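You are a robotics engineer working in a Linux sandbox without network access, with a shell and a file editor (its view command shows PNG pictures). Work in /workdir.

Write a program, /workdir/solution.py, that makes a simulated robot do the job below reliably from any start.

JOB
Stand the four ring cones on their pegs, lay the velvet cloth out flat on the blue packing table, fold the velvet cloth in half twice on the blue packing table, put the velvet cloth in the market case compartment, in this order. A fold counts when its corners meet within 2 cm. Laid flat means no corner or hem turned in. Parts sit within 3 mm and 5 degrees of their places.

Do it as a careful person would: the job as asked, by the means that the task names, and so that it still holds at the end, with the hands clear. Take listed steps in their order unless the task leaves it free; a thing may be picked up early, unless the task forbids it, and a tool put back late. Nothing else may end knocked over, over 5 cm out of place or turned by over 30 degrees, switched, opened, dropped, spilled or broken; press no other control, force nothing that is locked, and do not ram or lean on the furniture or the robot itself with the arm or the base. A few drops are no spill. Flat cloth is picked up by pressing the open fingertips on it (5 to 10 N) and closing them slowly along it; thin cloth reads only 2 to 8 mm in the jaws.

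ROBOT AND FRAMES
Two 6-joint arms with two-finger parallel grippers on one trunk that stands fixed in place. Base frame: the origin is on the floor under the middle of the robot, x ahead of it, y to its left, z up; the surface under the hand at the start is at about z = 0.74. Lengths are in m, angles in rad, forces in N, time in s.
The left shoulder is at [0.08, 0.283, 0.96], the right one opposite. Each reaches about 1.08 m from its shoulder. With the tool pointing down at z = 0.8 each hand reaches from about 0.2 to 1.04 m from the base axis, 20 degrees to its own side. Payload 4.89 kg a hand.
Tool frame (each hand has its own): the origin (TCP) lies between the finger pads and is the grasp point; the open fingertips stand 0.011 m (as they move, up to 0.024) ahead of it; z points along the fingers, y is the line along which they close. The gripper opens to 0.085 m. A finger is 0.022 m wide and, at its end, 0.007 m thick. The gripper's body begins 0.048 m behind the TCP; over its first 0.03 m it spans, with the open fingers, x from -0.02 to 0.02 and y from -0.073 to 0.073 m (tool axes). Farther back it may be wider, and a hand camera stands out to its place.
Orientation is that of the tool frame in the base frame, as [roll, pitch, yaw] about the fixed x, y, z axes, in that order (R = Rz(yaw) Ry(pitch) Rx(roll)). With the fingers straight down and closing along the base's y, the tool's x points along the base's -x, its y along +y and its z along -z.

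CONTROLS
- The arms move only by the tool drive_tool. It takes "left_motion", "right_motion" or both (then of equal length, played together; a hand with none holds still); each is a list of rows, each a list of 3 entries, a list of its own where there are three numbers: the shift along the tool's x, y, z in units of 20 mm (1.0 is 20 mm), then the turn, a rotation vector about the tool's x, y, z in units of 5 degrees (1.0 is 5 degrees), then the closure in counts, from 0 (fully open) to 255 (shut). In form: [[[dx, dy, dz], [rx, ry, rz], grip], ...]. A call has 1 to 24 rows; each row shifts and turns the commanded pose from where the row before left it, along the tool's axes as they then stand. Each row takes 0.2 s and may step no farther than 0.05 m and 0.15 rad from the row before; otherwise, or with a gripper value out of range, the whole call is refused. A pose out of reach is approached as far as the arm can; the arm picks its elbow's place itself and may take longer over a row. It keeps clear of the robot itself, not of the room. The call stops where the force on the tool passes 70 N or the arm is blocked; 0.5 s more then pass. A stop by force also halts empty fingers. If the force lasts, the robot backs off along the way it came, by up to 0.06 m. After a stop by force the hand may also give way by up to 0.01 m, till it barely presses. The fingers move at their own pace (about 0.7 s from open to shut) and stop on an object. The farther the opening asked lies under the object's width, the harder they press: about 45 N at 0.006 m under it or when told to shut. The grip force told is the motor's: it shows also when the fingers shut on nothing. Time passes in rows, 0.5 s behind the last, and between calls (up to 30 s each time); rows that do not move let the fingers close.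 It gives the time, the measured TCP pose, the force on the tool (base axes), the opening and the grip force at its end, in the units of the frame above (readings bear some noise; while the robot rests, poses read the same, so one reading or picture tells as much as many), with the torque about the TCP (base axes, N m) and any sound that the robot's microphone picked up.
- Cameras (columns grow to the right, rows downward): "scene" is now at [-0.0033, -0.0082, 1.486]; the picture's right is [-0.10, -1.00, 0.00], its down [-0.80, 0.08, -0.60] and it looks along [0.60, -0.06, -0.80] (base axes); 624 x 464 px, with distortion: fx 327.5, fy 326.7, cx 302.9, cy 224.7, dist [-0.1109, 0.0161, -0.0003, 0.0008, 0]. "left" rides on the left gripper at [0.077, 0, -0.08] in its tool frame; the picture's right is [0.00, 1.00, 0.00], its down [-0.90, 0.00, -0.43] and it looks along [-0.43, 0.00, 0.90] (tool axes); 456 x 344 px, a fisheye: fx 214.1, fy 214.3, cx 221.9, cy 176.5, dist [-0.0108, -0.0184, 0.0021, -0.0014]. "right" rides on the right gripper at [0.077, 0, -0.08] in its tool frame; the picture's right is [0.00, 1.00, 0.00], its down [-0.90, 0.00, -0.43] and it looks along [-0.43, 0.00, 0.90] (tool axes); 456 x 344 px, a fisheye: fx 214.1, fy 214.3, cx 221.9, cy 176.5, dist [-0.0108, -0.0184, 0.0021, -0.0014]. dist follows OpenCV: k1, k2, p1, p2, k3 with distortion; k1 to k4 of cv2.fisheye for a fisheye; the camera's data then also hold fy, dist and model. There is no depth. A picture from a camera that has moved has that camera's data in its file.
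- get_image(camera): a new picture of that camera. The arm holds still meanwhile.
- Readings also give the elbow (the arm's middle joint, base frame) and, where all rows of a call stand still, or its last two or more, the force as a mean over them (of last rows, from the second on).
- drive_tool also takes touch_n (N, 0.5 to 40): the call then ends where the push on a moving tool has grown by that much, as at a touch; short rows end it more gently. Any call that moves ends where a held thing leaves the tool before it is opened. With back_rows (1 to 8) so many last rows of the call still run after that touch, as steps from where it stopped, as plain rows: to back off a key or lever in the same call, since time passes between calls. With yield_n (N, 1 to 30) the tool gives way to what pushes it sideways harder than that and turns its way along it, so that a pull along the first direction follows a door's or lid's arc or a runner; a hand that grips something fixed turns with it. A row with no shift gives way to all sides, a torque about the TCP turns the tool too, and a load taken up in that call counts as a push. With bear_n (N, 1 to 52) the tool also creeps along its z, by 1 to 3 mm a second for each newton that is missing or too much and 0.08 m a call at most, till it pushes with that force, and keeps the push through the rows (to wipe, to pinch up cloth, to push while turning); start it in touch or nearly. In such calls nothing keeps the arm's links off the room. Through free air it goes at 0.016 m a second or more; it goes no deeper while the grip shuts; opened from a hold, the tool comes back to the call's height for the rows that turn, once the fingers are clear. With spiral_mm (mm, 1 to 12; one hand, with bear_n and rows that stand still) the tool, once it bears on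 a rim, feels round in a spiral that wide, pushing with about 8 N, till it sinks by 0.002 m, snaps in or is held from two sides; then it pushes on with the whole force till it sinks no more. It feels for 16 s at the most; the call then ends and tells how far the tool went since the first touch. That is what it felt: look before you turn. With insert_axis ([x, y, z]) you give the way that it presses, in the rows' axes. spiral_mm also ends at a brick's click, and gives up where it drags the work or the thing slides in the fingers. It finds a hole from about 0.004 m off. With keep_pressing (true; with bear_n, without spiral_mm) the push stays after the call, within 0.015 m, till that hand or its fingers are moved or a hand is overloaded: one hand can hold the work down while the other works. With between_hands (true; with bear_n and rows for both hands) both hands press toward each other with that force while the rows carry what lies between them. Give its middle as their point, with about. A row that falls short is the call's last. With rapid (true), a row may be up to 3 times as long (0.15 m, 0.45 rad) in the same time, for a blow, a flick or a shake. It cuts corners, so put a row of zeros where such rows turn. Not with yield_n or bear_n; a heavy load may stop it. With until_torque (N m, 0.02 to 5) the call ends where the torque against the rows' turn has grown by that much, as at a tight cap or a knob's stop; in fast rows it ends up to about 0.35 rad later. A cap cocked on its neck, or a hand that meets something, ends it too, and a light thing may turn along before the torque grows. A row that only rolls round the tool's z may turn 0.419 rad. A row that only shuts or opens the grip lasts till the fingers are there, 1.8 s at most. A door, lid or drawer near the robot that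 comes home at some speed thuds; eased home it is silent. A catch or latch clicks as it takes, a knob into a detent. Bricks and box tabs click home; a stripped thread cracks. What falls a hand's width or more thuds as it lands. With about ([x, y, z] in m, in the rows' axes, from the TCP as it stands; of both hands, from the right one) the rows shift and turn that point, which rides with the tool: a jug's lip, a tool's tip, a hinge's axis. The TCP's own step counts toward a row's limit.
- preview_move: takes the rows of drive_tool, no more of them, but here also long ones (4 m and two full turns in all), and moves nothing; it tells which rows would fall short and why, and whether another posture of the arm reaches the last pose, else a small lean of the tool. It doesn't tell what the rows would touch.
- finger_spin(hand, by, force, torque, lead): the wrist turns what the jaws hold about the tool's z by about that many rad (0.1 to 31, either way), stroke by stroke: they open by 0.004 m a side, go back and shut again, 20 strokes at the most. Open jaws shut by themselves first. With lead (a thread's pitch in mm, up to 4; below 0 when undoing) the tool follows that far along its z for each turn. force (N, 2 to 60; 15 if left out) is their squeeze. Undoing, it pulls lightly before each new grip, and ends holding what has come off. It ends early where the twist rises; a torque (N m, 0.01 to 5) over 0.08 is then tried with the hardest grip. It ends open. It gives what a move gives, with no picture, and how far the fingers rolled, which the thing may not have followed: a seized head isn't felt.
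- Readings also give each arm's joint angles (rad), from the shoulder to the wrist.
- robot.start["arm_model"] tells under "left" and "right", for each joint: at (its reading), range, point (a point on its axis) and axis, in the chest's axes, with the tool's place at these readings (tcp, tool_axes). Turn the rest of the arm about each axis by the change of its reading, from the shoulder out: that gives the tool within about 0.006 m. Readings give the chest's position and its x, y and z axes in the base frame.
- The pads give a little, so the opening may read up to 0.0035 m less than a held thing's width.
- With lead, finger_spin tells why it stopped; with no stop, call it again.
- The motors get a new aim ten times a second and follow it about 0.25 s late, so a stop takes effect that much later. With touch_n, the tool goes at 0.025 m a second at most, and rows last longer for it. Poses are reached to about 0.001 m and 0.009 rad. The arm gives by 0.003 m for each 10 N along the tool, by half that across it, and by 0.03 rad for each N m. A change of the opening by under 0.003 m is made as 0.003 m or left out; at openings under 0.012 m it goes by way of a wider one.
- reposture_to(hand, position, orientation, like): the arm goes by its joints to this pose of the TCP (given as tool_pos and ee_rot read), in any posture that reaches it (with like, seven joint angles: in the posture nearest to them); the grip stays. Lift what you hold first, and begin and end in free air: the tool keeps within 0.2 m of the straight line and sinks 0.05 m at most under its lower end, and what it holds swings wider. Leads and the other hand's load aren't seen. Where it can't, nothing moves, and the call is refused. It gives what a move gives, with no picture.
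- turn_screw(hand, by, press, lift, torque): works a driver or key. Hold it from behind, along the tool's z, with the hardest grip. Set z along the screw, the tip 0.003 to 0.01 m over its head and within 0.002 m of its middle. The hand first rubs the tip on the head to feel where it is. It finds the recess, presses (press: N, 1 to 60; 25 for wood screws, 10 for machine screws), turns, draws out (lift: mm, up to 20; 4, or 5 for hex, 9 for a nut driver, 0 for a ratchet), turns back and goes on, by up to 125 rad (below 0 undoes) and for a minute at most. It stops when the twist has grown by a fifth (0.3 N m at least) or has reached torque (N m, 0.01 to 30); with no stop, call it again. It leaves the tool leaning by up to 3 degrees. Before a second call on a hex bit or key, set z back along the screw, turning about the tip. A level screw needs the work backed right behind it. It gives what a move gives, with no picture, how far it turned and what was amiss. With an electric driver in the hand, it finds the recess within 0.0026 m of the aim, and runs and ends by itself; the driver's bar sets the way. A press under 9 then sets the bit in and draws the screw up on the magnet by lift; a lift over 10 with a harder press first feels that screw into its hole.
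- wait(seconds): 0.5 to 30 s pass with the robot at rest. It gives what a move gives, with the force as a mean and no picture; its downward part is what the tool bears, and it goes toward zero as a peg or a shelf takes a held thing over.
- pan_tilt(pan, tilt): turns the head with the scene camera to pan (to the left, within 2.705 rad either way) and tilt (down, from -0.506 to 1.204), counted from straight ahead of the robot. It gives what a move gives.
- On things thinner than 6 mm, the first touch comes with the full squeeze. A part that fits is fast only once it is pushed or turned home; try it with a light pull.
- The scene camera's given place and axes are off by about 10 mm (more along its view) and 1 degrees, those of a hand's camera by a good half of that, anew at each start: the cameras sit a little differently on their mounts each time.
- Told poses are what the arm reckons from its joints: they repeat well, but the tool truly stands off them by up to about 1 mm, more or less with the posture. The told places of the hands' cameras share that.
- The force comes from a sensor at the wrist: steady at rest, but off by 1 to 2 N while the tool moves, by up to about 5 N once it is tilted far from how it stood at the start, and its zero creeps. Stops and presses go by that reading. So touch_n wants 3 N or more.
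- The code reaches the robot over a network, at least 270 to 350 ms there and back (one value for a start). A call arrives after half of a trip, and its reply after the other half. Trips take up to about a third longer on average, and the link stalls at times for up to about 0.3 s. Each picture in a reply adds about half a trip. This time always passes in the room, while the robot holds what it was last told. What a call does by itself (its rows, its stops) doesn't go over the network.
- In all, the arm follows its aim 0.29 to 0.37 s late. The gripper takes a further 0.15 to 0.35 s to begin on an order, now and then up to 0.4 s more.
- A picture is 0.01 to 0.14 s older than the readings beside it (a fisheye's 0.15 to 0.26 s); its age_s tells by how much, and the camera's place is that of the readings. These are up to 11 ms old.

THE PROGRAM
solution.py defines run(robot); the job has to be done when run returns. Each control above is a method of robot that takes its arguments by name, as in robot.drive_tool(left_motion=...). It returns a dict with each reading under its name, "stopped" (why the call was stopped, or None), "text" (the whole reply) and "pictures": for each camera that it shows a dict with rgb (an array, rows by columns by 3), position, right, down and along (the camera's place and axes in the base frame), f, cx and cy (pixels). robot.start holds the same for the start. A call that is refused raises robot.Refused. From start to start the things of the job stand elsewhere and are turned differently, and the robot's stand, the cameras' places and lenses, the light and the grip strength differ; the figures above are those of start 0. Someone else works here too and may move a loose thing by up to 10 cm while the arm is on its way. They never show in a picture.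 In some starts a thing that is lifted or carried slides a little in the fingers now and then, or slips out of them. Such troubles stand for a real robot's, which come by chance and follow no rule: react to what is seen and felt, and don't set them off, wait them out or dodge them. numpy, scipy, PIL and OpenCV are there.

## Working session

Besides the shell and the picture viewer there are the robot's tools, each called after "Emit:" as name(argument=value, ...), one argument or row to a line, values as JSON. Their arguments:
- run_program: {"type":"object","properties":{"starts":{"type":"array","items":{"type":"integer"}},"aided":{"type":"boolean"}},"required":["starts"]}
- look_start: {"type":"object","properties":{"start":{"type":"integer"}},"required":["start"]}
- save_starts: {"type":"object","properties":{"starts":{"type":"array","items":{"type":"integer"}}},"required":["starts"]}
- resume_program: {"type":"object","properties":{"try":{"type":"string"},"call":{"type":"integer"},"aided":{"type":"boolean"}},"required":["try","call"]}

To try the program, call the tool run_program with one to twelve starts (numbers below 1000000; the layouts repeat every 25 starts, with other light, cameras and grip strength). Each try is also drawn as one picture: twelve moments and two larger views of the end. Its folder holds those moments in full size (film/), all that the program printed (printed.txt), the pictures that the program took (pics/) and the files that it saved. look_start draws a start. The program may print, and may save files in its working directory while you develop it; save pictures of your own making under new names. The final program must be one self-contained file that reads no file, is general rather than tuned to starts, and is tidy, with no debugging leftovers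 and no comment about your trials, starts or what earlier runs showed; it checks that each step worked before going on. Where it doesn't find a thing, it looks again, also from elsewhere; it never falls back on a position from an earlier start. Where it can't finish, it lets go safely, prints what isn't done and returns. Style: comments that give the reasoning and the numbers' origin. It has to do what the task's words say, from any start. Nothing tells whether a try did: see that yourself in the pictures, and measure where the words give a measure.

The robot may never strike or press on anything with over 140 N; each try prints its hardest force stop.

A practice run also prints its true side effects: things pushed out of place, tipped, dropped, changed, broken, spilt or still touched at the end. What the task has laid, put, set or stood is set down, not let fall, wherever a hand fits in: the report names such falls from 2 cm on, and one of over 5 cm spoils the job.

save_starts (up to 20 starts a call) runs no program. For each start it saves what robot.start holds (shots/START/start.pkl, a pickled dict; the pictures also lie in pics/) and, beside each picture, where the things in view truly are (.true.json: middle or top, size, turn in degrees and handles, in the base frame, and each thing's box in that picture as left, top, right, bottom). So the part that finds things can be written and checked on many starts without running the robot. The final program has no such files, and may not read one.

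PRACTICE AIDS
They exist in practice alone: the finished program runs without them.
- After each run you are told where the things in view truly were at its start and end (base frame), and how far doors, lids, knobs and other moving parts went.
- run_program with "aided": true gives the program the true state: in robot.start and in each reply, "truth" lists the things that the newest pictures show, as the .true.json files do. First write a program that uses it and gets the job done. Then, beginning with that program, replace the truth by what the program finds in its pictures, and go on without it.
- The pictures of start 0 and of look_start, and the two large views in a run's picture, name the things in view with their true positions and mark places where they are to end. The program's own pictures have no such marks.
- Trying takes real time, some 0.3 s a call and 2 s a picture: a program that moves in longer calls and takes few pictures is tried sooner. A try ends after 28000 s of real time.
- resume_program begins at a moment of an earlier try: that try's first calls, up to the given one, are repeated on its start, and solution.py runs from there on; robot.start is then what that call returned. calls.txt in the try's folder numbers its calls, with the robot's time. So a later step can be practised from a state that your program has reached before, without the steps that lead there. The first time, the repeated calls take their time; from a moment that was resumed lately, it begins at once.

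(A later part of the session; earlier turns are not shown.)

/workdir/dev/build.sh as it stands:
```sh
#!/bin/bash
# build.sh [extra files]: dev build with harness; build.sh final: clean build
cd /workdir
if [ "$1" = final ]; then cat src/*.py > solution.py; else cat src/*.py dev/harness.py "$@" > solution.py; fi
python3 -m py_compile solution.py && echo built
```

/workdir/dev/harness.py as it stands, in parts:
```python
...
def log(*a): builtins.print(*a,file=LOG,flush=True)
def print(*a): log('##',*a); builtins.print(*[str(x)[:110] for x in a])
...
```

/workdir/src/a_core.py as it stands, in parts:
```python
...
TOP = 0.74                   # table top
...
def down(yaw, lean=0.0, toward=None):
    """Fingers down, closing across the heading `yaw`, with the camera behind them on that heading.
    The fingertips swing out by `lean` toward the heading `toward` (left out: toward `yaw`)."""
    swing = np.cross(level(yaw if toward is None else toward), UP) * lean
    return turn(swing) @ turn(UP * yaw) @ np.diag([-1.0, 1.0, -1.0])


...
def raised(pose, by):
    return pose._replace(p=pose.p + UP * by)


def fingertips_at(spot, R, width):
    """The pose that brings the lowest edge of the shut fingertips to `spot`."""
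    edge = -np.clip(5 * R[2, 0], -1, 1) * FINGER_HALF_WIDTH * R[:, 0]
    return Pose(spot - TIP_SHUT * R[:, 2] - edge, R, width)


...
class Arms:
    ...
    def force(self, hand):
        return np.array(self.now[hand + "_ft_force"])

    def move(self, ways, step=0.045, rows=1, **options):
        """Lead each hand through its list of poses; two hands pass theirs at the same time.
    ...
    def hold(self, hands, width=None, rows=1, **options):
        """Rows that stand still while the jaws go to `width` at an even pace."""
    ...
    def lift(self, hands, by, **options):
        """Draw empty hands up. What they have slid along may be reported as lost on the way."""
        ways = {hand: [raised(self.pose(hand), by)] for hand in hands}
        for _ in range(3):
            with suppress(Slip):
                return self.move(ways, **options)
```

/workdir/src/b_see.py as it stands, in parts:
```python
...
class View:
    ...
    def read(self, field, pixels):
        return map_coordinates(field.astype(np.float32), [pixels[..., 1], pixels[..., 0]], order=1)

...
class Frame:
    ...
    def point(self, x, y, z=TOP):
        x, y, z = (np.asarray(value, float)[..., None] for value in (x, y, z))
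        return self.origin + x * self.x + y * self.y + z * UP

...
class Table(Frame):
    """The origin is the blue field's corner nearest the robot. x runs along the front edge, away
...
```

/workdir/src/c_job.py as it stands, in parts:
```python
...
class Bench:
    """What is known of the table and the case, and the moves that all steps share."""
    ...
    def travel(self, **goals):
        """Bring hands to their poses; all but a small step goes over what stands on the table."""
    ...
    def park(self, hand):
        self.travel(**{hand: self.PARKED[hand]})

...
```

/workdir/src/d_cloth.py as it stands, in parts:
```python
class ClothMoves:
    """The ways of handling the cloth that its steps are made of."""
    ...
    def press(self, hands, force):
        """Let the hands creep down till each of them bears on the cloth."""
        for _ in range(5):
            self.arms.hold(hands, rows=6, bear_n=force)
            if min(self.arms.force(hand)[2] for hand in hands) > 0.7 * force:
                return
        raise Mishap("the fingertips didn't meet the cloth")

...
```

View /workdir/view/a.png

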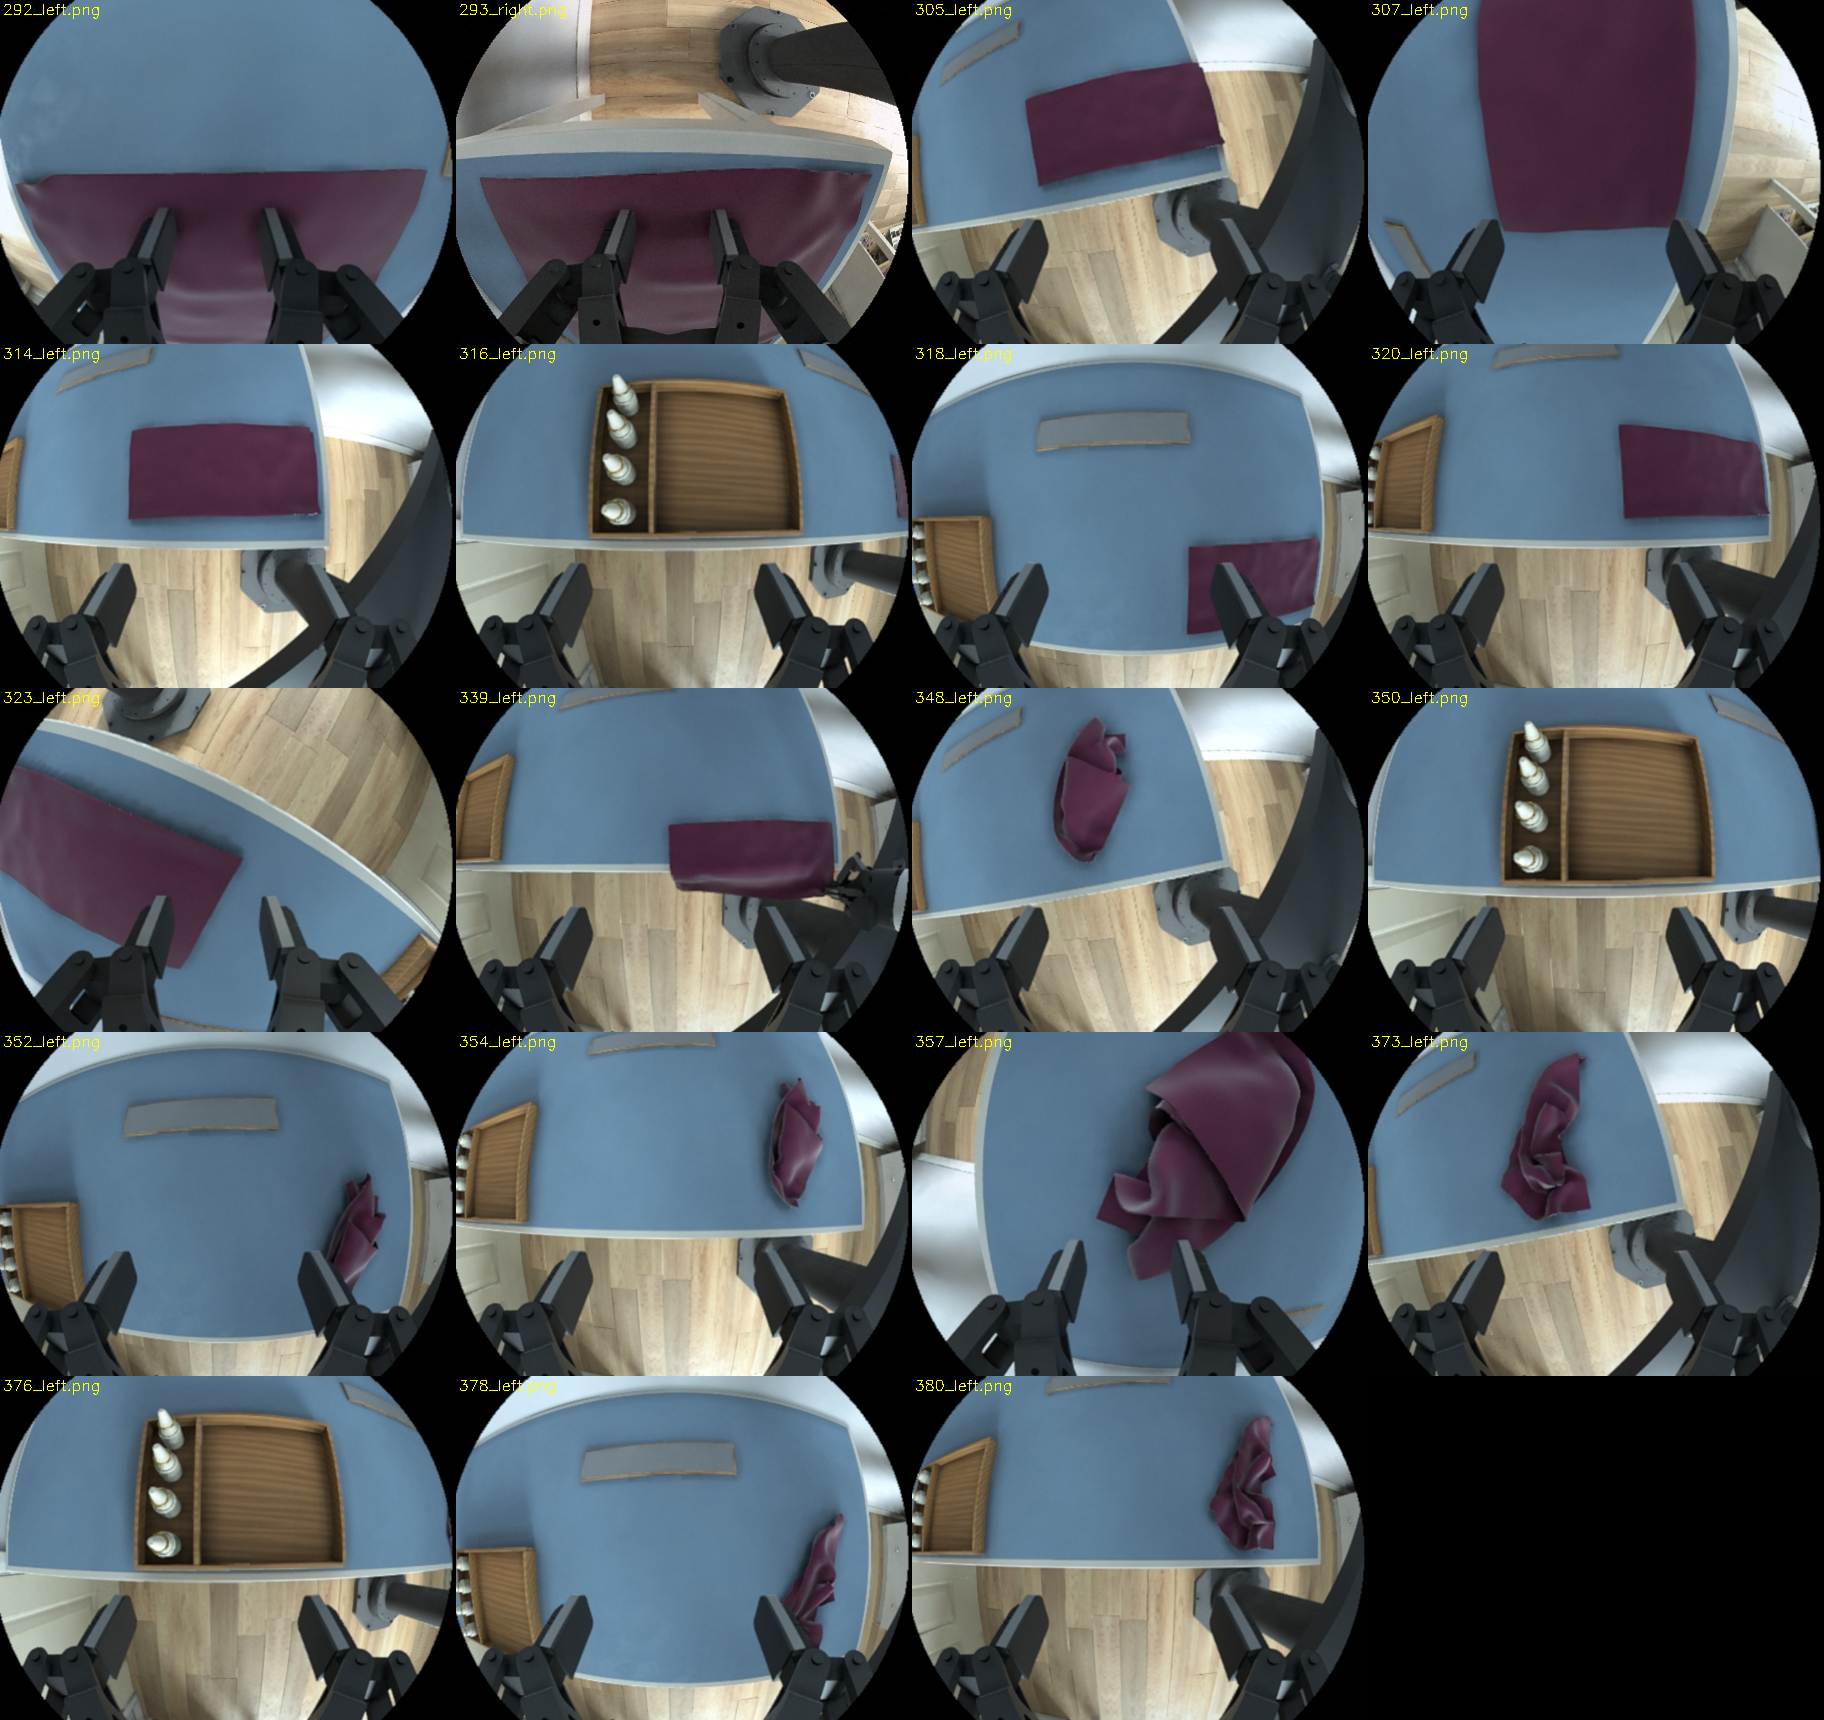

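```bash
cd /workdir; cat dev/harness.py; cat dev/x19.py; ls dev/*.py | tr '\n' ' '; ls -d runs/065* runs/060*; grep -n "restore" dev/*.py | head -5
```

```text
# ---- dev harness
import pickle, time, builtins
np.set_printoptions(precision=4, suppress=True, linewidth=200)
class Spy:
    def __init__(s, robot): s.r=robot; s.start=robot.start; s.last=robot.start; s.Refused=robot.Refused; s.n=0; s.calls=0; s.T={}; s.note(robot.start)
    def note(s, r):
        T={}
        for t in r.get('truth') or []: T.setdefault(t['name'],[]).append(t)
        s.T.update(T)
    def get_image(s, **kw):
        r=s.r.get_image(**kw); s.calls+=1; s.note(r)
        pickle.dump((r['pictures'][kw['camera']],{k:v for k,v in r.items() if k!='pictures'},{k:v for k,v in s.last.items() if k!='pictures'},BENCH[0].mount if BENCH else None),open('p%02d.pkl'%s.n,'wb')); s.n+=1
        return r
    def drive_tool(s, **kw):
        if s.last['t']-s.start['t']>LIMIT: raise SystemError('dev time cap')
        s.last=r=s.r.drive_tool(**kw); s.calls+=1; s.note(r)
        extra=[l for l in r['text'].split('\n') if not l.startswith(('t:','left_','right_','chest','head','left joints','right joints'))]
        log('call',s.calls,'t',r['t'],{k:v for k,v in kw.items() if 'motion' not in k},*[(r[h+'_tool_pos'],r[h+'_opening'],r[h+'_finger_force'],r[h+'_ft_force']) for h in HANDS if h+'_motion' in kw],' | '.join(extra)[:300])
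        if 'touch_n' in kw and 'right_motion' in kw: log('## spread',round(np.linalg.norm(np.array(r['left_tool_pos'])-r['right_tool_pos']),3),bool(r['stopped']),'call',s.calls)
        o=_own()[0]
        if o is not None and BENCH and BENCH[0].table: log('    own',s.calls,np.round(np.c_[BENCH[0].table.local(o),o[:,2]-TOP]*1000).astype(int).tolist(),'hands',[np.round(np.r_[BENCH[0].table.local(np.array(r[h+'_tool_pos'])),r[h+'_tool_pos'][2]-TOP]*1000).astype(int).tolist() for h in HANDS])
        return r
    def __getattr__(s,k): return getattr(s.r,k)
LIMIT=1100; BENCH=[]; SPY=[]; LOG=open('log.txt','w')
def log(*a): builtins.print(*a,file=LOG,flush=True)
def print(*a): log('##',*a); builtins.print(*[str(x)[:110] for x in a])
def wrap_after(cls,name,fn):
    old=getattr(cls,name)
    def new(self,*a,**k):
        r=old(self,*a,**k)
        try: fn(self,r,*a)
        except Exception as e: log('hook',name,repr(e))
        return r
    setattr(cls,name,new)
wrap_after(Bench,'__init__',lambda s,r,*a:BENCH.append(s))
def _case(b,r,*a):
    t=SPY[0].T.get('market case'); log('## case',b.case.values(),'table',b.table.values(),'mount',b.mount,'pic',SPY[0].n)
    if t: log('## case err',(b.case.origin[:2]-t[0]['centre'][:2])*1000,round(np.degrees(wrap(b.case.heading-np.pi))-t[0]['yaw'],1))
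wrap_after(Bench,'calibrate',_case); wrap_after(Bench,'find_case_again',_case)
def _cerr(c):
    t=SPY[0].T.get('ring cone')
    if not t: return np.round(c.foot,3).tolist(),np.round(c.axis,2).tolist()
    m=c.foot+0.04*c.axis; q=min(t,key=lambda x:np.linalg.norm(m-x['centre'])); return np.round((m-q['centre'])*1000,1).tolist(),round(np.degrees(np.arccos(c.axis[2]))),q['tilt']
wrap_after(ConeWork,'survey',lambda s,r:log('## survey',len(r[0]),[_cerr(c) for c in r[2]],'pic',SPY[0].n))
wrap_after(ConeWork,'take',lambda s,r,g,*a:log('## take',g.across,'w',round(g.pose.width,3),'o',s.arms.opening('left'),'lean',round(np.degrees(np.arccos(-g.pose.R[2,2]))),'z',round(g.pose.p[2]-TOP,3),'call',SPY[0].calls))
wrap_after(ConeWork,'look_closely',lambda s,r,*a:log('## close',_cerr(r),'pic',SPY[0].n))
wrap_after(ConeWork,'stand_up',lambda s,r,*a:log('## stood up; call',SPY[0].calls))
wrap_after(ConeWork,"roll_clear",lambda s,r,*a:r and log("## rolled; call",SPY[0].calls))
wrap_after(Bench,'case_is_in_place',lambda s,r,*a:r or log('## CASE NOT IN PLACE pic',SPY[0].n-1))
wrap_after(ConeWork,'seat',lambda s,r,g,*a:log('## seat',r,np.round((s.arms.pose('left').p-g.p)*1000,1),'call',SPY[0].calls))
def _own():
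    t=SPY[0].T.get('velvet cloth')
    return (np.array(t[0]['own_corners']),t[0]) if t else (None,None)
def _cl(tag):
    def f(s,r,*a):
        o,t=_own(); extra=''
        if tag=='find':
            q=r.hems(s.table.y); extra='quad %s sides %s miss %.3f area %.4f pic %d'%(np.round(s.table.local(q)*1000).astype(int).tolist(),np.round(np.linalg.norm(np.roll(q,-1,0)-q,axis=1)*1000).astype(int).tolist(),r.shortfalls()[2].max(),r.area,SPY[0].n-1)+' box %s'%np.round(np.sort(cv2.minAreaRect(r.points[:,:2].astype(np.float32)*1000)[1])).tolist()
        if o is None: return log('##',tag,'call',SPY[0].calls,extra)
        q=np.round(np.c_[s.table.local(o),o[:,2]-TOP]*1000).astype(int)
        if tag in ('pinch','take_at_edge'): extra=' '.join('o%.1f g%.0f'%(s.arms.opening(h)*1000,s.arms.now[h+'_finger_force']) for h in HANDS)
        D=np.linalg.norm(o[:,None]-o[None],axis=2)*1000; H=np.linalg.norm((o[:,None]-o[None])[...,:2],axis=2)*1000
        if tag=='first_fold': extra='GAPS %s'%(np.round(np.sort(D[np.triu_indices(4,1)])[:2]).tolist())
        if tag=='find' and D.max()<80: extra+=' GAP3d %.0f level %.0f'%(D.max(),H.max())
        if tag in ('second_fold','stow','tidy'): extra='GAP3d %.0f level %.0f'%(D.max(),H.max())
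        log('##',tag,'call',SPY[0].calls,'own',q.tolist(),'open',t['lies_open'],'top',t['top_z'],extra)
    return f
for n in ('find','pinch','drape','draw_on','smooth','trail','shift','first_fold','second_fold','stow','drag','bring_to_edge','take_at_edge','tidy'): wrap_after(ClothWork,n,_cl(n))
wrap_after(ClothWork,'reach_of_cloth',lambda s,r:log('## reach',np.round(r*1000)))
wrap_after(ClothWork,'bring_to_edge',lambda s,r,*a:log('## middle',np.round(r[1]*1000,1)))
wrap_after(ClothWork,'rated_corners',lambda s,r,*a:log('## corners',[(np.round(s.table.local(c.point)*1000).astype(int).tolist(),round(np.degrees(c.angle)),round(d,2)) for d,c in r]))
wrap_after(ClothWork,'corner_pinch',lambda s,r,h,*a:log('## pinch pose',h,r and (s.table.local(r.p),np.degrees(attitude(h,r)))))
wrap_after(Bench,'find_board',lambda s,r:log('## board',r and (s.table.local(r.origin),np.degrees(r.heading)),[(s.table.local(np.array(t['centre'])),t['yaw']+180) for t in SPY[0].T.get('grey cone board',[])],'pic',SPY[0].n-1))
wrap_after(ConeWork,'run',lambda s,r:log('## CONES DONE call',SPY[0].calls,'t',s.arms.now['t']))
def restore(robot,table,case,mount):
    b=Bench(robot); b.table=Table(*table); b.case=Frame(*case); b.mount=np.array(mount); w=ClothWork(b)
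    for h in HANDS:
        if robot.start[h+'_finger_force']>5: b.arms.width[h]=SHUT
    return b,b.arms,w
def own(tag=''):
    o,t=_own(); tb=BENCH[0].table; q=np.c_[tb.local(o),o[:,2]-TOP]; A=BENCH[0].arms
    log('##',tag,'call',SPY[0].calls,'own',np.round(q*1000).astype(int).tolist(),'top',t['top_z'],'hands',[np.round(np.r_[tb.local(A.pose(h).p),A.pose(h).p[2]-TOP,A.opening(h)]*1000,1).tolist() for h in HANDS],'pic',SPY[0].n); return o
def snap(*cams):
    for c in cams: SPY[0].get_image(camera=c)
STARTX= [[0.5, 0.3483], [0.5201, 0.4208], [0.6326, 0.3267], [0.5537, 0.418], [0.6131, 0.3561], [0.6057, 0.3905], [0.5781, 0.4381], [0.5116, 0.3038], [0.5292, 0.3723], [0.508, 0.3763], [0.66, 0.3613], [0.6521, 0.4642], [0.6572, 0.3939], [0.58, 0.3157], [0.5697, 0.4232], [0.552, 0.3899], [0.5781, 0.4671], [0.6484, 0.4307], [0.648, 0.4691], [0.6171, 0.4536], [0.5106, 0.3756], [0.5577, 0.3889], [0.4906, 0.2711], [0.62, 0.3717], [0.522, 0.4187]]
def layout(robot): return int(np.argmin(np.abs(np.array(STARTX)-robot.start['left_tool_pos'][:2]).sum(1)))
_run=run
def run(robot):
    import traceback
    SPY.append(Spy(robot)); t0=time.time()
    try: (globals().get('dev_run') or _run)(SPY[0])
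    except Exception as e: log('## CRASH',traceback.format_exc()); builtins.print('CRASH',repr(e)[:80])
    finally: log('## real',round(time.time()-t0),'t',SPY[0].last['t'])

LIMIT=420
def dev_run(robot):
    globals()['print']=lambda *a:log('##',*a)
    b=Bench(robot); b.set_up()
    try: ConeWork(b).run(); builtins.print('done')
    except Unfinished as e: builtins.print('UNFINISHED',e)
    b.free_hands()
dev/base.py dev/col.py dev/e1.py dev/e10.py dev/e11.py dev/e12.py dev/e13.py dev/e2.py dev/e3.py dev/e4.py dev/e5.py dev/e6.py dev/e7.py dev/e8.py dev/e9.py dev/ed.py dev/final_071.py dev/harness.py dev/lay.py dev/m1.py dev/mk.py dev/mock.py dev/mont.py dev/o.py dev/old2_d_cloth.py dev/old3_d_cloth.py dev/old_d_cloth.py dev/oshow.py dev/plan.py dev/raw.py dev/seg.py dev/show.py dev/states.py dev/t1.py dev/t10.py dev/t11.py dev/t12.py dev/t13.py dev/t14.py dev/t15.py dev/t16.py dev/t17.py dev/t18.py dev/t19.py dev/t2.py dev/t20.py dev/t21.py dev/t22.py dev/t23.py dev/t24.py dev/t25.py dev/t26.py dev/t27.py dev/t3.py dev/t4.py dev/t5.py dev/t6.py dev/t7.py dev/t8.py dev/t9.py dev/truthlog.py dev/vs.py dev/x1.py dev/x10.py dev/x11.py dev/x12.py dev/x13.py dev/x14.py dev/x15.py dev/x16.py dev/x17.py dev/x18.py dev/x19.py dev/x2.py dev/x3.py dev/x4.py dev/x5.py dev/x6.py dev/x7.py dev/x8.py dev/x9.py dev/xlib.py runs/060_start51
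runs/060_start55
runs/060_start57
runs/060_start58
runs/060_start61
runs/060_start62
runs/060_start64
runs/060_start65
runs/060_start68
runs/060_start70
runs/060_start71
runs/060_start72
runs/065_start1004
runs/065_start1023
runs/065_start1037
runs/065_start1052
runs/065_start1057
runs/065_start1061
runs/065_start1065
runs/065_start1068
runs/065_start1069
runs/065_start1070
runs/065_start1075
runs/065_start70
dev/harness.py:76:def restore(robot,table,case,mount):
dev/mk.py:1:# mk.py run_start:call ... -> dev/states.py with restore args keyed by robot time
dev/mk.py:13:    k=min(STATES,key=lambda t:abs(t-robot.start['t'])); log('## resumed',STATES[k][0],k,robot.start['t']); return (STATES[k][0],)+restore(robot,*STATES[k][1])
dev/states.py:3:    k=min(STATES,key=lambda t:abs(t-robot.start['t'])); log('## resumed',STATES[k][0],k,robot.start['t']); return (STATES[k][0],)+restore(robot,*STATES[k][1])
dev/x1.py:2:    b,A,w=restore(robot,[0.2605,-0.0473,0.7891],[0.746,0.272,0.785],[0.0015,0.0022,-0.0024,0.0078,0.0042,-0.0086]); T=b.table
```

```bash
cd /workdir; grep -n -B3 -A8 "first_fold" runs/065_start1004/log.txt | cut -c1-220 | head -60
```

```text
359-    own 200 [[309, -51, 1], [12, -47, 2], [7, -48, 3], [299, -50, 8]] hands [[275, -211, 110], [44, -210, 110]]
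360-call 201 t 456.1 {} ([0.2795, -0.2689, 1.0499], 0.0852, 0.2, [-0.6, 1.2, -0.1]) 
361-    own 201 [[309, -51, 1], [12, -47, 2], [7, -48, 3], [299, -50, 8]] hands [[276, -211, 110], [-143, -167, 310]]
362:## first_fold call 201 own [[309, -51, 1], [12, -47, 2], [7, -48, 3], [299, -50, 8]] open 0.52 top 0.754 GAPS [6.0, 12.0]
363-call 202 t 462.6 {} ([0.4551, 0.0467, 0.9594], 0.0684, 0.0, [-0.3, -0.2, 0.1]) 
364-    own 202 [[309, -51, 1], [12, -47, 2], [7, -48, 3], [299, -50, 8]] hands [[204, -70, 219], [-143, -167, 310]]
365-call 203 t 466.2 {} ([0.3621, 0.0769, 0.9641], 0.0835, 0.1, [-1.0, -0.1, 0.2]) 
366-    own 203 [[309, -51, 1], [12, -47, 2], [7, -48, 3], [299, -50, 8]] hands [[160, 18, 224], [-143, -167, 310]]
367-## find call 204 own [[309, -51, 1], [12, -47, 2], [7, -48, 3], [299, -50, 8]] open 0.52 top 0.754 quad [[309, -47], [7, -47], [13, -194], [305, -193]] sides [302, 147, 292, 146] miss 0.151 area 0.0435 pic 48 box [15
368-call 205 t 472.6 {} ([0.4598, -0.0209, 0.9064], 0.0835, 0.0, [0.1, -1.0, 0.3]) 
369-    own 205 [[309, -51, 1], [12, -47, 2], [7, -48, 3], [299, -50, 8]] hands [[160, -120, 166], [-143, -167, 310]]
370-call 206 t 474.1 {} ([0.4604, -0.0213, 0.818], 0.0835, 0.1, [-0.1, 0.1, -0.5]) 
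```

```bash
cd /workdir; for d in runs/065_start* runs/060_start*; do n=$(grep -n "## reach" $d/log.txt | head -1 | cut -d: -f1); [ -n "$n" ] && { echo $d; sed -n "$((n-2)),$((n+14))p" $d/log.txt | grep "^call" | head -6 | sed -E 's/\[0\.[0-9]+, -?0\.[0-9]+, (0\.[0-9]+)\]/z\1/g' | cut -c1-170; }; done | head -120
```

```text
runs/065_start1004
call 188 t 429.9 {'bear_n': 7} (z0.7628, 0.0437, 0.6, [-1.4, 0.7, 7.2]) (z0.7639, 0.0437, 1.1, [-2.2, -1.2, 9.0]) 
call 191 t 433.5 {'bear_n': 7} (z0.7654, 0.0096, 1.7, [0.2, 0.2, 6.9]) (z0.7664, 0.0089, 2.1, [-0.7, -0.4, 3.5]) 
call 192 t 435.7 {} (z0.7652, 0.0029, 2.8, [-1.1, 0.2, 5.5]) (z0.7659, 0.0031, 2.2, [-0.8, 0.8, 4.0]) 
call 193 t 437.3 {} (z0.7652, 0.0019, 22.6, [-0.6, -1.3, 6.3]) (z0.7663, 0.0019, 29.8, [-0.4, 0.4, 1.9]) 
call 196 t 441.2 {} (z0.9176, 0.0019, 22.4, [-0.6, -0.9, -0.8]) (z0.9185, 0.0019, 30.1, [-1.3, 0.8, -1.0]) 
call 197 t 447.0 {} (z0.774, 0.0024, 22.9, [-0.9, -0.4, 0.3]) (z0.774, 0.0019, 29.7, [-0.6, 0.2, -0.6]) 
runs/065_start1023
call 437 t 939.1 {'bear_n': 7} (z0.7631, 0.0436, 1.7, [0.4, 1.4, 6.9]) (z0.7633, 0.0444, 0.1, [-1.1, -2.4, 6.4]) 
call 440 t 944.5 {'bear_n': 7} (z0.7654, 0.0112, 0.9, [0.1, -0.8, 6.9]) (z0.7655, 0.01, 0.9, [1.2, -2.8, 8.0]) 
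call 441 t 946.6 {} (z0.7653, 0.0052, 2.2, [0.4, -0.8, 6.8]) (z0.7655, 0.0048, 1.7, [0.5, -1.8, 5.2]) 
call 442 t 948.2 {} (z0.7652, 0.002, 29.6, [0.7, -0.8, 7.1]) (z0.7655, 0.002, 30.3, [1.6, -2.1, 5.0]) 
call 445 t 951.8 {} (z0.9175, 0.002, 30.1, [-0.8, 0.6, 0.0]) (z0.9184, 0.002, 29.6, [0.2, -2.0, -0.5]) 
call 446 t 957.6 {} (z0.7729, 0.002, 29.9, [-0.9, 0.8, 1.4]) (z0.7747, 0.002, 30.1, [-0.3, -1.2, 0.3]) 
runs/065_start1037
call 187 t 397.9 {'bear_n': 7} (z0.7632, 0.044, 0.5, [1.3, 0.6, 7.1]) (z0.7627, 0.0432, 1.5, [0.3, 0.3, 8.1]) 
call 190 t 416.2 {'bear_n': 7} (z0.7657, 0.0096, 0.3, [2.0, 0.7, 5.5]) (z0.7649, 0.0096, 0.1, [-4.6, -1.2, 18.4]) 
call 191 t 417.9 {} (z0.7656, 0.004, 2.4, [1.2, 0.8, 6.3]) (z0.7651, 0.0032, 0.7, [0.5, 0.9, -0.3]) 
call 192 t 419.4 {} (z0.7655, 0.0019, 38.0, [1.9, -0.2, 6.1]) (z0.7652, 0.0019, 37.8, [0.0, 0.8, 3.1]) 
call 195 t 423.0 {} (z0.9179, 0.0019, 37.7, [0.2, -0.4, -0.4]) (z0.9186, 0.0019, 37.5, [-0.2, 0.8, -0.3]) 
call 196 t 428.7 {} (z0.7738, 0.0019, 37.9, z0.1) (z0.7744, 0.0019, 37.8, [-0.1, 0.5, 0.7]) 
runs/065_start1052
call 193 t 453.7 {'bear_n': 7} (z0.7632, 0.0444, 0.9, [0.3, -0.9, 7.9]) (z0.7632, 0.0449, 0.1, [-2.1, -2.0, 9.0]) 
call 196 t 459.0 {'bear_n': 7} (z0.7657, 0.0108, 1.3, [0.9, 1.4, 7.3]) (z0.7659, 0.0103, 0.5, [-1.0, -1.6, 1.9]) 
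call 197 t 461.3 {} (z0.7657, 0.0043, 0.1, [-0.2, -1.3, 5.3]) (z0.7654, 0.0048, 0.5, [-12.8, -6.2, 46.6]) 
call 198 t 463.0 {} (z0.7656, 0.0019, 27.4, [-0.5, 0.1, 7.0]) (z0.7659, 0.0019, 27.8, [0.5, -0.5, 1.9]) 
call 201 t 466.9 {} (z0.9185, 0.0019, 27.9, [-0.1, -0.5, -0.9]) (z0.9186, 0.0019, 27.8, [-0.5, -0.7, -0.3]) 
call 202 t 472.8 {} (z0.7729, 0.0019, 28.2, [-0.9, -0.5, 0.0]) (z0.7749, 0.0019, 28.3, [-1.2, -0.6, 0.3]) 
runs/065_start1057
call 185 t 412.7 {'bear_n': 7} (z0.7628, 0.0441, 1.2, [-1.7, 0.9, 7.0]) (z0.7636, 0.0437, 2.0, [-2.0, -2.0, 11.3]) 
call 188 t 417.8 {'bear_n': 7} (z0.7651, 0.0091, 1.3, [-0.3, -1.0, 7.7]) (z0.7661, 0.0099, 0.4, [0.7, 0.8, 1.2]) 
call 189 t 420.0 {} (z0.765, 0.0046, 0.0, [-0.8, 0.3, 8.2]) (z0.766, 0.0027, 0.9, [-0.2, -0.2, 1.4]) 
call 190 t 421.8 {} (z0.765, 0.0019, 27.4, [0.4, -0.5, 7.0]) (z0.7657, 0.0019, 27.7, z0.0) 
call 193 t 425.6 {} (z0.9175, 0.0019, 28.0, [-0.1, 0.2, -0.3]) (z0.9187, 0.0019, 27.7, [0.3, 0.0, -0.9]) 
call 194 t 431.3 {} (z0.7724, 0.0019, 27.1, [-0.3, 0.8, 0.5]) (z0.7753, 0.0019, 28.0, [-0.1, 0.5, 0.0]) 
runs/065_start1061
call 232 t 503.4 {'bear_n': 7} (z0.7632, 0.0448, 1.8, [-1.8, 1.0, 7.4]) (z0.763, 0.0435, 0.6, [-1.4, -1.3, 8.6]) 
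call 235 t 512.8 {'bear_n': 7} (z0.7659, 0.0108, 1.1, [-2.0, 1.5, 8.4]) (z0.7654, 0.01, 0.2, [-1.3, -0.7, 4.4]) 
call 236 t 518.7 {} (z0.7658, 0.0043, 4.2, [0.3, -0.9, 7.6]) (z0.7652, 0.0041, 0.1, [-3.6, -1.7, 8.9]) 
call 237 t 520.7 {} (z0.7657, 0.0019, 40.6, [1.1, -1.1, 6.8]) (z0.7655, 0.0019, 40.7, z0.7) 
call 240 t 524.4 {} (z0.9169, 0.0019, 41.0, [-0.3, 0.2, -0.9]) (z0.9191, 0.0019, 40.5, [-0.6, 0.5, -0.9]) 
call 241 t 530.2 {} (z0.7731, 0.0019, 41.0, [-0.3, 0.5, -0.2]) (z0.7746, 0.0019, 40.7, [-0.6, 0.6, 0.0]) 
runs/065_start1065
call 190 t 448.8 {'bear_n': 7} (z0.7626, 0.0415, 2.5, [-2.1, 0.7, 10.7]) (z0.7632, 0.0447, 0.6, [-0.2, 0.9, 6.0]) 
call 193 t 460.2 {'bear_n': 7} (z0.7647, 0.01, 1.8, [-1.9, 1.5, 9.6]) (z0.7657, 0.0088, 0.1, [-1.5, -0.6, 6.4]) 
call 194 t 462.5 {} (z0.7646, 0.0045, 0.1, [1.4, 0.5, 6.4]) (z0.7656, 0.0045, 0.0, [-0.9, -0.8, 4.7]) 
call 195 t 464.1 {} (z0.7646, 0.002, 40.0, [0.6, -0.5, 5.4]) (z0.7654, 0.002, 40.0, [-2.4, -0.5, 10.0]) 
call 198 t 468.0 {} (z0.9167, 0.002, 40.1, [-0.2, 0.2, -0.5]) (z0.9197, 0.002, 39.8, [-0.7, -0.3, 0.0]) 
call 199 t 473.8 {} (z0.7714, 0.002, 39.9, [-0.4, 0.6, 0.2]) (z0.7754, 0.002, 39.5, [-1.0, 0.3, 0.5]) 
runs/065_start1068
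call 184 t 404.7 {'bear_n': 7} (z0.7631, 0.0444, 1.1, [0.1, 1.3, 8.5]) (z0.7628, 0.0444, 0.7, [-0.5, -1.1, 8.8]) 
call 187 t 411.1 {'bear_n': 7} (z0.7657, 0.0108, 2.2, [-1.3, 0.2, 8.2]) (z0.7654, 0.0103, 0.2, z0.9) 
call 188 t 412.6 {} (z0.7656, 0.0041, 2.0, [-0.4, 0.3, 7.2]) (z0.7652, 0.0048, 0.2, [0.3, 0.0, 1.7]) 
call 189 t 414.2 {} (z0.7655, 0.0019, 25.0, [-1.4, 0.4, 8.1]) (z0.7651, 0.0019, 25.4, [0.7, -0.1, 2.5]) 
call 192 t 417.9 {} (z0.9173, 0.0019, 25.3, [-0.2, 0.3, -0.2]) (z0.9194, 0.0019, 24.9, [0.0, 0.2, -0.4]) 
call 193 t 423.7 {} (z0.7735, 0.0019, 24.6, [-0.6, 0.4, 0.6]) (z0.7757, 0.0019, 24.8, z0.0) 
runs/065_start1069
call 199 t 490.7 {'bear_n': 7} (z0.763, 0.0436, 1.2, [-1.5, -0.3, 7.7]) (z0.7633, 0.0432, 0.5, [-1.1, -0.7, 6.6]) 
call 202 t 506.0 {'bear_n': 7} (z0.7651, 0.0101, 1.2, [-1.8, -0.2, 8.3]) (z0.7658, 0.0094, 0.1, [0.7, -0.1, 1.7]) 
call 203 t 508.2 {} (z0.7651, 0.0029, 3.6, [0.5, -1.6, 3.7]) (z0.7653, 0.0029, 0.9, [-9.0, -4.4, 38.1]) 
call 204 t 509.7 {} (z0.765, 0.0022, 41.4, [-1.4, -0.9, 6.1]) (z0.7657, 0.0022, 42.2, z0.8) 
call 207 t 513.6 {} (z0.9176, 0.0022, 41.6, [-0.3, -0.9, 0.4]) (z0.9196, 0.0022, 41.5, [0.7, -1.2, -0.6]) 
call 208 t 519.3 {} (z0.7735, 0.0022, 42.1, [-0.5, -0.5, 1.3]) (z0.7746, 0.0022, 41.1, [-0.6, 0.2, -0.6]) 
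runs/065_start1070
call 187 t 422.2 {'bear_n': 7} (z0.7636, 0.0436, 0.1, [-0.6, 0.9, 6.5]) (z0.763, 0.0439, 0.9, [-1.5, -0.9, 8.9]) 
call 190 t 427.3 {'bear_n': 7} (z0.7659, 0.0092, 1.7, [0.6, 1.8, 7.2]) (z0.7653, 0.0083, 0.5, [0.5, 0.1, 6.0]) 
call 191 t 429.6 {} (z0.7658, 0.0033, 3.1, [1.1, -0.6, 5.5]) (z0.7653, 0.005, 0.1, [0.6, 0.0, 2.4]) 
call 192 t 431.2 {} (z0.7658, 0.002, 32.9, [0.2, 0.1, 5.4]) (z0.7651, 0.002, 32.9, [4.8, 1.8, -13.9]) 
call 195 t 435.1 {} (z0.9189, 0.002, 33.0, z0.8) (z0.9181, 0.002, 32.8, [0.0, 0.0, -0.7]) 
call 196 t 441.8 {} (z0.7735, 0.002, 33.1, [0.1, 0.7, 1.2]) (z0.7734, 0.002, 33.1, [-0.2, 0.3, 0.3]) 
runs/065_start1075
call 190 t 459.6 {'bear_n': 7} (z0.7632, 0.0435, 2.1, [-1.7, 0.8, 8.8]) (z0.763, 0.0449, 0.8, [-0.9, -1.5, 9.5]) 
call 193 t 463.7 {'bear_n': 7} (z0.7655, 0.01, 2.4, [-0.7, 1.0, 8.6]) (z0.7659, 0.0083, 1.0, [0.3, -0.1, 1.6]) 
call 194 t 466.3 {} (z0.7654, 0.0036, 4.4, [0.6, -0.6, 6.3]) (z0.7654, 0.0041, 0.1, [-7.5, -4.6, 34.2]) 
call 195 t 472.3 {} (z0.7654, 0.0036, 4.3, [0.8, -0.5, 6.5]) (z0.7654, 0.002, 25.9, [-0.3, -0.2, 16.6]) 
call 196 t 474.6 {} (z0.7658, 0.0041, 0.0, z0.7) (z0.765, 0.002, 25.7, [-17.2, -6.8, 63.8]) 
call 197 t 476.2 {} (z0.7655, 0.002, 25.8, [-0.4, 0.3, 1.9]) (z0.7653, 0.002, 25.8, [2.7, 1.1, -9.8]) 
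runs/065_start70
call 199 t 428.9 {'bear_n': 7} (z0.7631, 0.0452, 0.2, [-1.1, 0.6, 6.9]) (z0.7634, 0.0435, 1.1, [-1.6, -0.8, 8.2]) 
call 202 t 432.3 {'bear_n': 7} (z0.7655, 0.0107, 1.5, [0.5, 0.9, 6.4]) (z0.7656, 0.0107, 1.3, [-1.4, -2.9, 17.2]) 
call 203 t 434.5 {} (z0.7654, 0.0053, 4.2, [-1.4, 1.2, 9.2]) (z0.7657, 0.0032, 1.0, [0.8, -0.8, 2.1]) 
call 204 t 440.4 {} (z0.7654, 0.0053, 2.9, [-0.3, 0.7, 6.9]) (z0.7657, 0.002, 29.0, [-0.2, -0.2, 1.8]) 
call 205 t 442.6 {} (z0.7659, 0.0045, 0.0, z0.8) (z0.7657, 0.002, 28.8, [1.2, 0.8, 4.0]) 
call 206 t 444.2 {} (z0.7656, 0.002, 28.8, [0.0, 0.3, 2.0]) (z0.7657, 0.002, 28.8, [1.9, 0.5, -5.0]) 
runs/060_start51
call 175 t 404.9 {'bear_n': 7} (z0.7635, 0.0444, 0.7, [-2.3, 1.6, 7.9]) (z0.7644, 0.0348, 1.0, [0.4, 0.9, 5.5]) 
call 178 t 416.9 {'bear_n': 7} (z0.7658, 0.0104, 1.0, [-3.0, 1.1, 9.6]) (z0.7661, 0.0104, 0.0, [-0.4, -0.3, 0.3]) 
call 179 t 419.3 {} (z0.7657, 0.0037, 1.7, [-0.6, 1.0, 5.3]) (z0.7654, 0.0033, 0.1, [-7.6, -3.6, 33.4]) 
call 180 t 421.0 {} (z0.7656, 0.0019, 33.5, [-0.4, 0.9, 6.0]) (z0.7655, 0.0019, 33.4, [-0.3, 0.2, -2.3]) 
call 183 t 424.9 {} (z0.9181, 0.0019, 33.6, [-0.7, -0.5, -0.7]) (z0.9193, 0.0019, 33.9, [0.0, 1.0, -1.1]) 
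call 184 t 430.8 {} (z0.7736, 0.0019, 33.7, [0.0, 1.3, 0.4]) (z0.7741, 0.0019, 33.0, [-0.7, 1.2, -0.2]) 
runs/060_start55
call 190 t 446.2 {'bear_n': 7} (z0.7632, 0.0435, 0.9, [-1.6, 0.7, 7.4]) (z0.7632, 0.0435, 1.1, [-0.9, -1.0, 8.9]) 
call 193 t 451.1 {'bear_n': 7} (z0.7653, 0.0095, 0.8, [-1.1, 0.2, 6.0]) (z0.7654, 0.0105, 1.0, [-4.4, -2.1, 22.0]) 
call 194 t 452.8 {} (z0.7652, 0.0047, 2.4, [-1.7, 0.7, 7.1]) (z0.7655, 0.0045, 0.0, [1.1, 0.2, 0.4]) 
call 195 t 458.9 {} (z0.7652, 0.0047, 3.0, [-1.9, 0.6, 8.0]) (z0.7657, 0.002, 25.3, [1.8, 0.5, 1.3]) 
call 196 t 461.3 {} (z0.7656, 0.004, 0.1, [-0.5, -0.1, 0.2]) (z0.7655, 0.002, 24.5, [1.2, 0.0, 6.7]) 
call 197 t 462.9 {} (z0.7653, 0.0025, 24.7, [0.0, -0.4, 2.3]) (z0.7658, 0.002, 24.8, [0.8, 0.3, 1.1]) 
runs/060_start57
call 180 t 412.4 {'bear_n': 7} (z0.7624, 0.0444, 1.6, [-1.8, 0.5, 9.2]) (z0.7631, 0.0441, 0.4, [-0.5, 0.1, 7.4]) 
call 183 t 418.2 {'bear_n': 7} (z0.7649, 0.0105, 1.4, [-0.3, -1.3, 7.5]) (z0.7659, 0.0108, 0.3, [-0.9, 0.0, 1.7]) 
call 184 t 420.4 {} (z0.7648, 0.0048, 1.0, [-1.9, 0.0, 9.2]) (z0.766, 0.0036, 0.0, [-1.0, -0.5, 2.1]) 
call 185 t 422.0 {} (z0.7648, 0.0021, 25.5, [0.0, -0.7, 5.8]) (z0.7658, 0.0021, 25.5, [-1.9, 0.2, 0.5]) 
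call 188 t 425.9 {} (z0.9177, 0.0021, 25.9, [0.1, -0.7, -0.2]) (z0.9188, 0.0021, 26.1, [-0.4, -0.1, -0.8]) 
call 189 t 431.7 {} (z0.7733, 0.0021, 26.3, [-0.3, -0.3, 0.4]) (z0.774, 0.0021, 25.7, [-0.5, 0.2, -0.3]) 
runs/060_start58
call 182 t 410.0 {'bear_n': 7} (z0.7625, 0.0445, 0.6, [0.0, 0.2, 7.5]) (z0.7631, 0.0441, 0.1, [-1.3, -0.4, 6.8]) 
call 185 t 414.7 {'bear_n': 7} (z0.765, 0.0109, 0.6, [1.0, 0.0, 5.2]) (z0.7656, 0.0109, 0.5, [0.4, 1.2, 2.0]) 
call 186 t 416.2 {} (z0.7649, 0.0047, 2.5, [0.1, -0.1, 5.9]) (z0.7657, 0.0039, 0.3, [-0.8, 0.0, 1.2]) 
call 187 t 422.2 {} (z0.7649, 0.0047, 3.0, [0.6, -0.7, 5.2]) (z0.7656, 0.002, 22.8, [-1.0, 0.2, 1.7]) 
call 188 t 424.5 {} (z0.7653, 0.0043, 0.4, z0.6) (z0.7654, 0.002, 23.0, [1.0, 0.8, 8.9]) 
call 189 t 426.2 {} (z0.765, 0.0023, 22.7, [0.2, -0.3, 1.9]) (z0.7653, 0.002, 22.5, [-6.2, -2.1, 27.4]) 
runs/060_start61
call 163 t 364.9 {'bear_n': 7} (z0.763, 0.0444, 1.6, [-0.6, -0.2, 7.3]) (z0.7631, 0.0437, 0.9, [-1.6, -0.2, 9.7]) 
call 166 t 369.8 {'bear_n': 7} (z0.7655, 0.0092, 1.7, [-0.1, -1.7, 6.7]) (z0.7661, 0.0097, 0.2, [-0.3, 0.3, 1.6]) 
call 167 t 371.8 {} (z0.7654, 0.0044, 9.0, [-0.2, -0.6, 5.8]) (z0.7659, 0.0032, 0.3, [-0.5, 0.1, 1.5]) 
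call 168 t 377.9 {} (z0.7654, 0.0044, 8.2, [-0.9, -0.8, 7.0]) (z0.7658, 0.0021, 42.5, [0.9, 1.1, 2.5]) 
call 169 t 380.2 {} (z0.766, 0.0048, 2.2, [0.3, -0.8, -0.2]) (z0.7653, 0.0021, 41.8, [-12.7, -3.7, 45.6]) 
call 170 t 381.8 {} (z0.7656, 0.0023, 41.9, [-0.4, -1.1, 1.3]) (z0.7661, 0.0021, 41.5, [0.0, 0.8, 2.2]) 
runs/060_start62
```

```bash
cd /workdir; grep -l "its limit" runs/0[4-7]*/log.txt runs/07*/printed.txt 2>/dev/null | tr '\n' ' '; echo; cat > dev/t28.py <<'E'
import glob,re,ast,collections,numpy as np
big=collections.Counter(); tot=0
for f in sorted(glob.glob('runs/05[3-9]*/log.txt')+glob.glob('runs/06[0-5]*/log.txt')):
    L=open(f).read().split('\n'); 
    if not any('first_fold' in l for l in L): continue
    tot+=1; out=[]
    for i,l in enumerate(L):
        if not l.startswith('call'): continue
        hs=re.findall(r'\(\[[^\]]*\], [-\d.e]+, [-\d.e]+, \[[^\]]*\]\)',l)
        for k,h in enumerate(hs):
            p,o,g,F=ast.literal_eval(h)
            if np.linalg.norm(F)>18:
                tag=next((x.split()[1] for x in L[i:] if x.startswith('## ') and x.split()[1] not in('spread',)),'?')
                out.append((tag,k,round(np.linalg.norm(F)),np.round(p,2).tolist())); big[tag,k,len(hs)]+=1
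    print(f[5:-8],out[:5])
print(tot,big)
E
python3 dev/t28.py | cut -c1-260
```

```text
runs/050_start9/log.txt runs/072_start118/printed.txt 
053_start12 []
053_start13 [('pinch', 1, 44, [0.4, -0.12, 0.77])]
053_start14 [('pinch', 1, 23, [0.4, -0.13, 0.77]), ('pinch', 1, 18, [0.4, -0.13, 0.77])]
053_start15 []
053_start16 []
053_start17 []
053_start18 []
053_start19 []
053_start20 []
053_start21 [('pinch', 1, 22, [0.4, -0.14, 0.77])]
053_start22 [('pinch', 1, 42, [0.41, -0.13, 0.76])]
054_start17 [('pinch', 1, 37, [0.42, -0.13, 0.77])]
055_start27 []
055_start28 [('reach', 1, 28, [0.41, -0.13, 0.77])]
055_start29 [('reach', 1, 22, [0.41, -0.14, 0.76])]
055_start31 [('reach', 1, 61, [0.4, -0.13, 0.77])]
055_start34 [('reach', 1, 24, [0.41, -0.14, 0.77]), ('reach', 1, 35, [0.41, -0.14, 0.77]), ('reach', 1, 19, [0.41, -0.14, 0.77])]
055_start35 [('reach', 1, 47, [0.41, -0.13, 0.77]), ('reach', 1, 48, [0.41, -0.13, 0.77]), ('reach', 1, 43, [0.41, -0.13, 0.77])]
055_start38 []
055_start41 [('reach', 1, 44, [0.4, -0.13, 0.76])]
055_start42 []
055_start44 [('reach', 1, 46, [0.41, -0.14, 0.77])]
055_start48 []
055_start49 [('reach', 1, 22, [0.41, -0.14, 0.77]), ('reach', 1, 40, [0.41, -0.14, 0.77])]
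060_start51 [('reach', 1, 34, [0.41, -0.13, 0.77])]
060_start55 [('reach', 1, 23, [0.41, -0.13, 0.77])]
060_start57 []
060_start58 [('reach', 1, 28, [0.41, -0.13, 0.77])]
060_start61 [('reach', 1, 47, [0.41, -0.13, 0.77]), ('reach', 1, 25, [0.41, -0.11, 0.77])]
060_start62 []
060_start64 []
060_start65 []
060_start68 [('reach', 1, 39, [0.41, -0.13, 0.77])]
060_start71 [('draw_on', 1, 24, [0.37, -0.12, 0.76]), ('reach', 1, 35, [0.42, -0.14, 0.76])]
060_start72 [('reach', 1, 21, [0.41, -0.13, 0.77])]
065_start1004 []
065_start1023 []
065_start1037 [('reach', 1, 19, [0.41, -0.13, 0.76])]
065_start1052 [('reach', 1, 49, [0.41, -0.13, 0.77])]
065_start1057 []
065_start1061 []
065_start1065 []
065_start1068 []
065_start1069 [('reach', 1, 39, [0.41, -0.13, 0.77])]
065_start1070 []
065_start1075 [('reach', 1, 35, [0.41, -0.13, 0.77]), ('reach', 1, 66, [0.41, -0.13, 0.76])]
065_start70 []
47 Counter({('reach', 1, 2): 26, ('pinch', 1, 2): 6, ('draw_on', 1, 2): 1})
```

```bash
cd /workdir
cat > dev/x20.py <<'E'
def dev_run(robot):
    b=Bench(robot); b.table=Table(0.260,-0.047,np.radians(45)); A=b.arms; T=b.table; w=ClothMoves(b)
    b.park('left')
    def sample(tag,n=5):
        out=[]
        for _ in range(n):
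            A.hold(['right']); out.append((round(A.force('right')[2]),round((A.pose('right').p[2]-TOP)*1000,1)))
        log('##',tag,out)
    first=True
    for x,y,yaw in ((0.044,-0.168,45),(0.044,-0.168,-135),(0.1,-0.168,45)):
        pose=fingertips_at(T.point(x,y,TOP),down(np.radians(yaw)),0.044)
        try:
            b.travel(right=raised(pose,0.06))
            A.move({'right':[raised(pose,0.004)]},step=0.02,touch_n=7)
            w.press(['right'],7)
            sample('pressed %s'%((x,y,yaw),))
            if first: log('## text',A.now['text'].replace('\n',' | ')); first=False
            A.hold(['right'],0.011,rows=6,bear_n=7)
            sample('closed')
            A.hold(['right'],0.0046)
            sample('ready')
            A.move({'right':[raised(A.pose('right'),0.001)]})
            sample('up 1')
        except Mishap as e: log('## mishap',e)
        A.lift(['right'],0.05)
E
dev/build.sh dev/x20.py
```

```text
built
```

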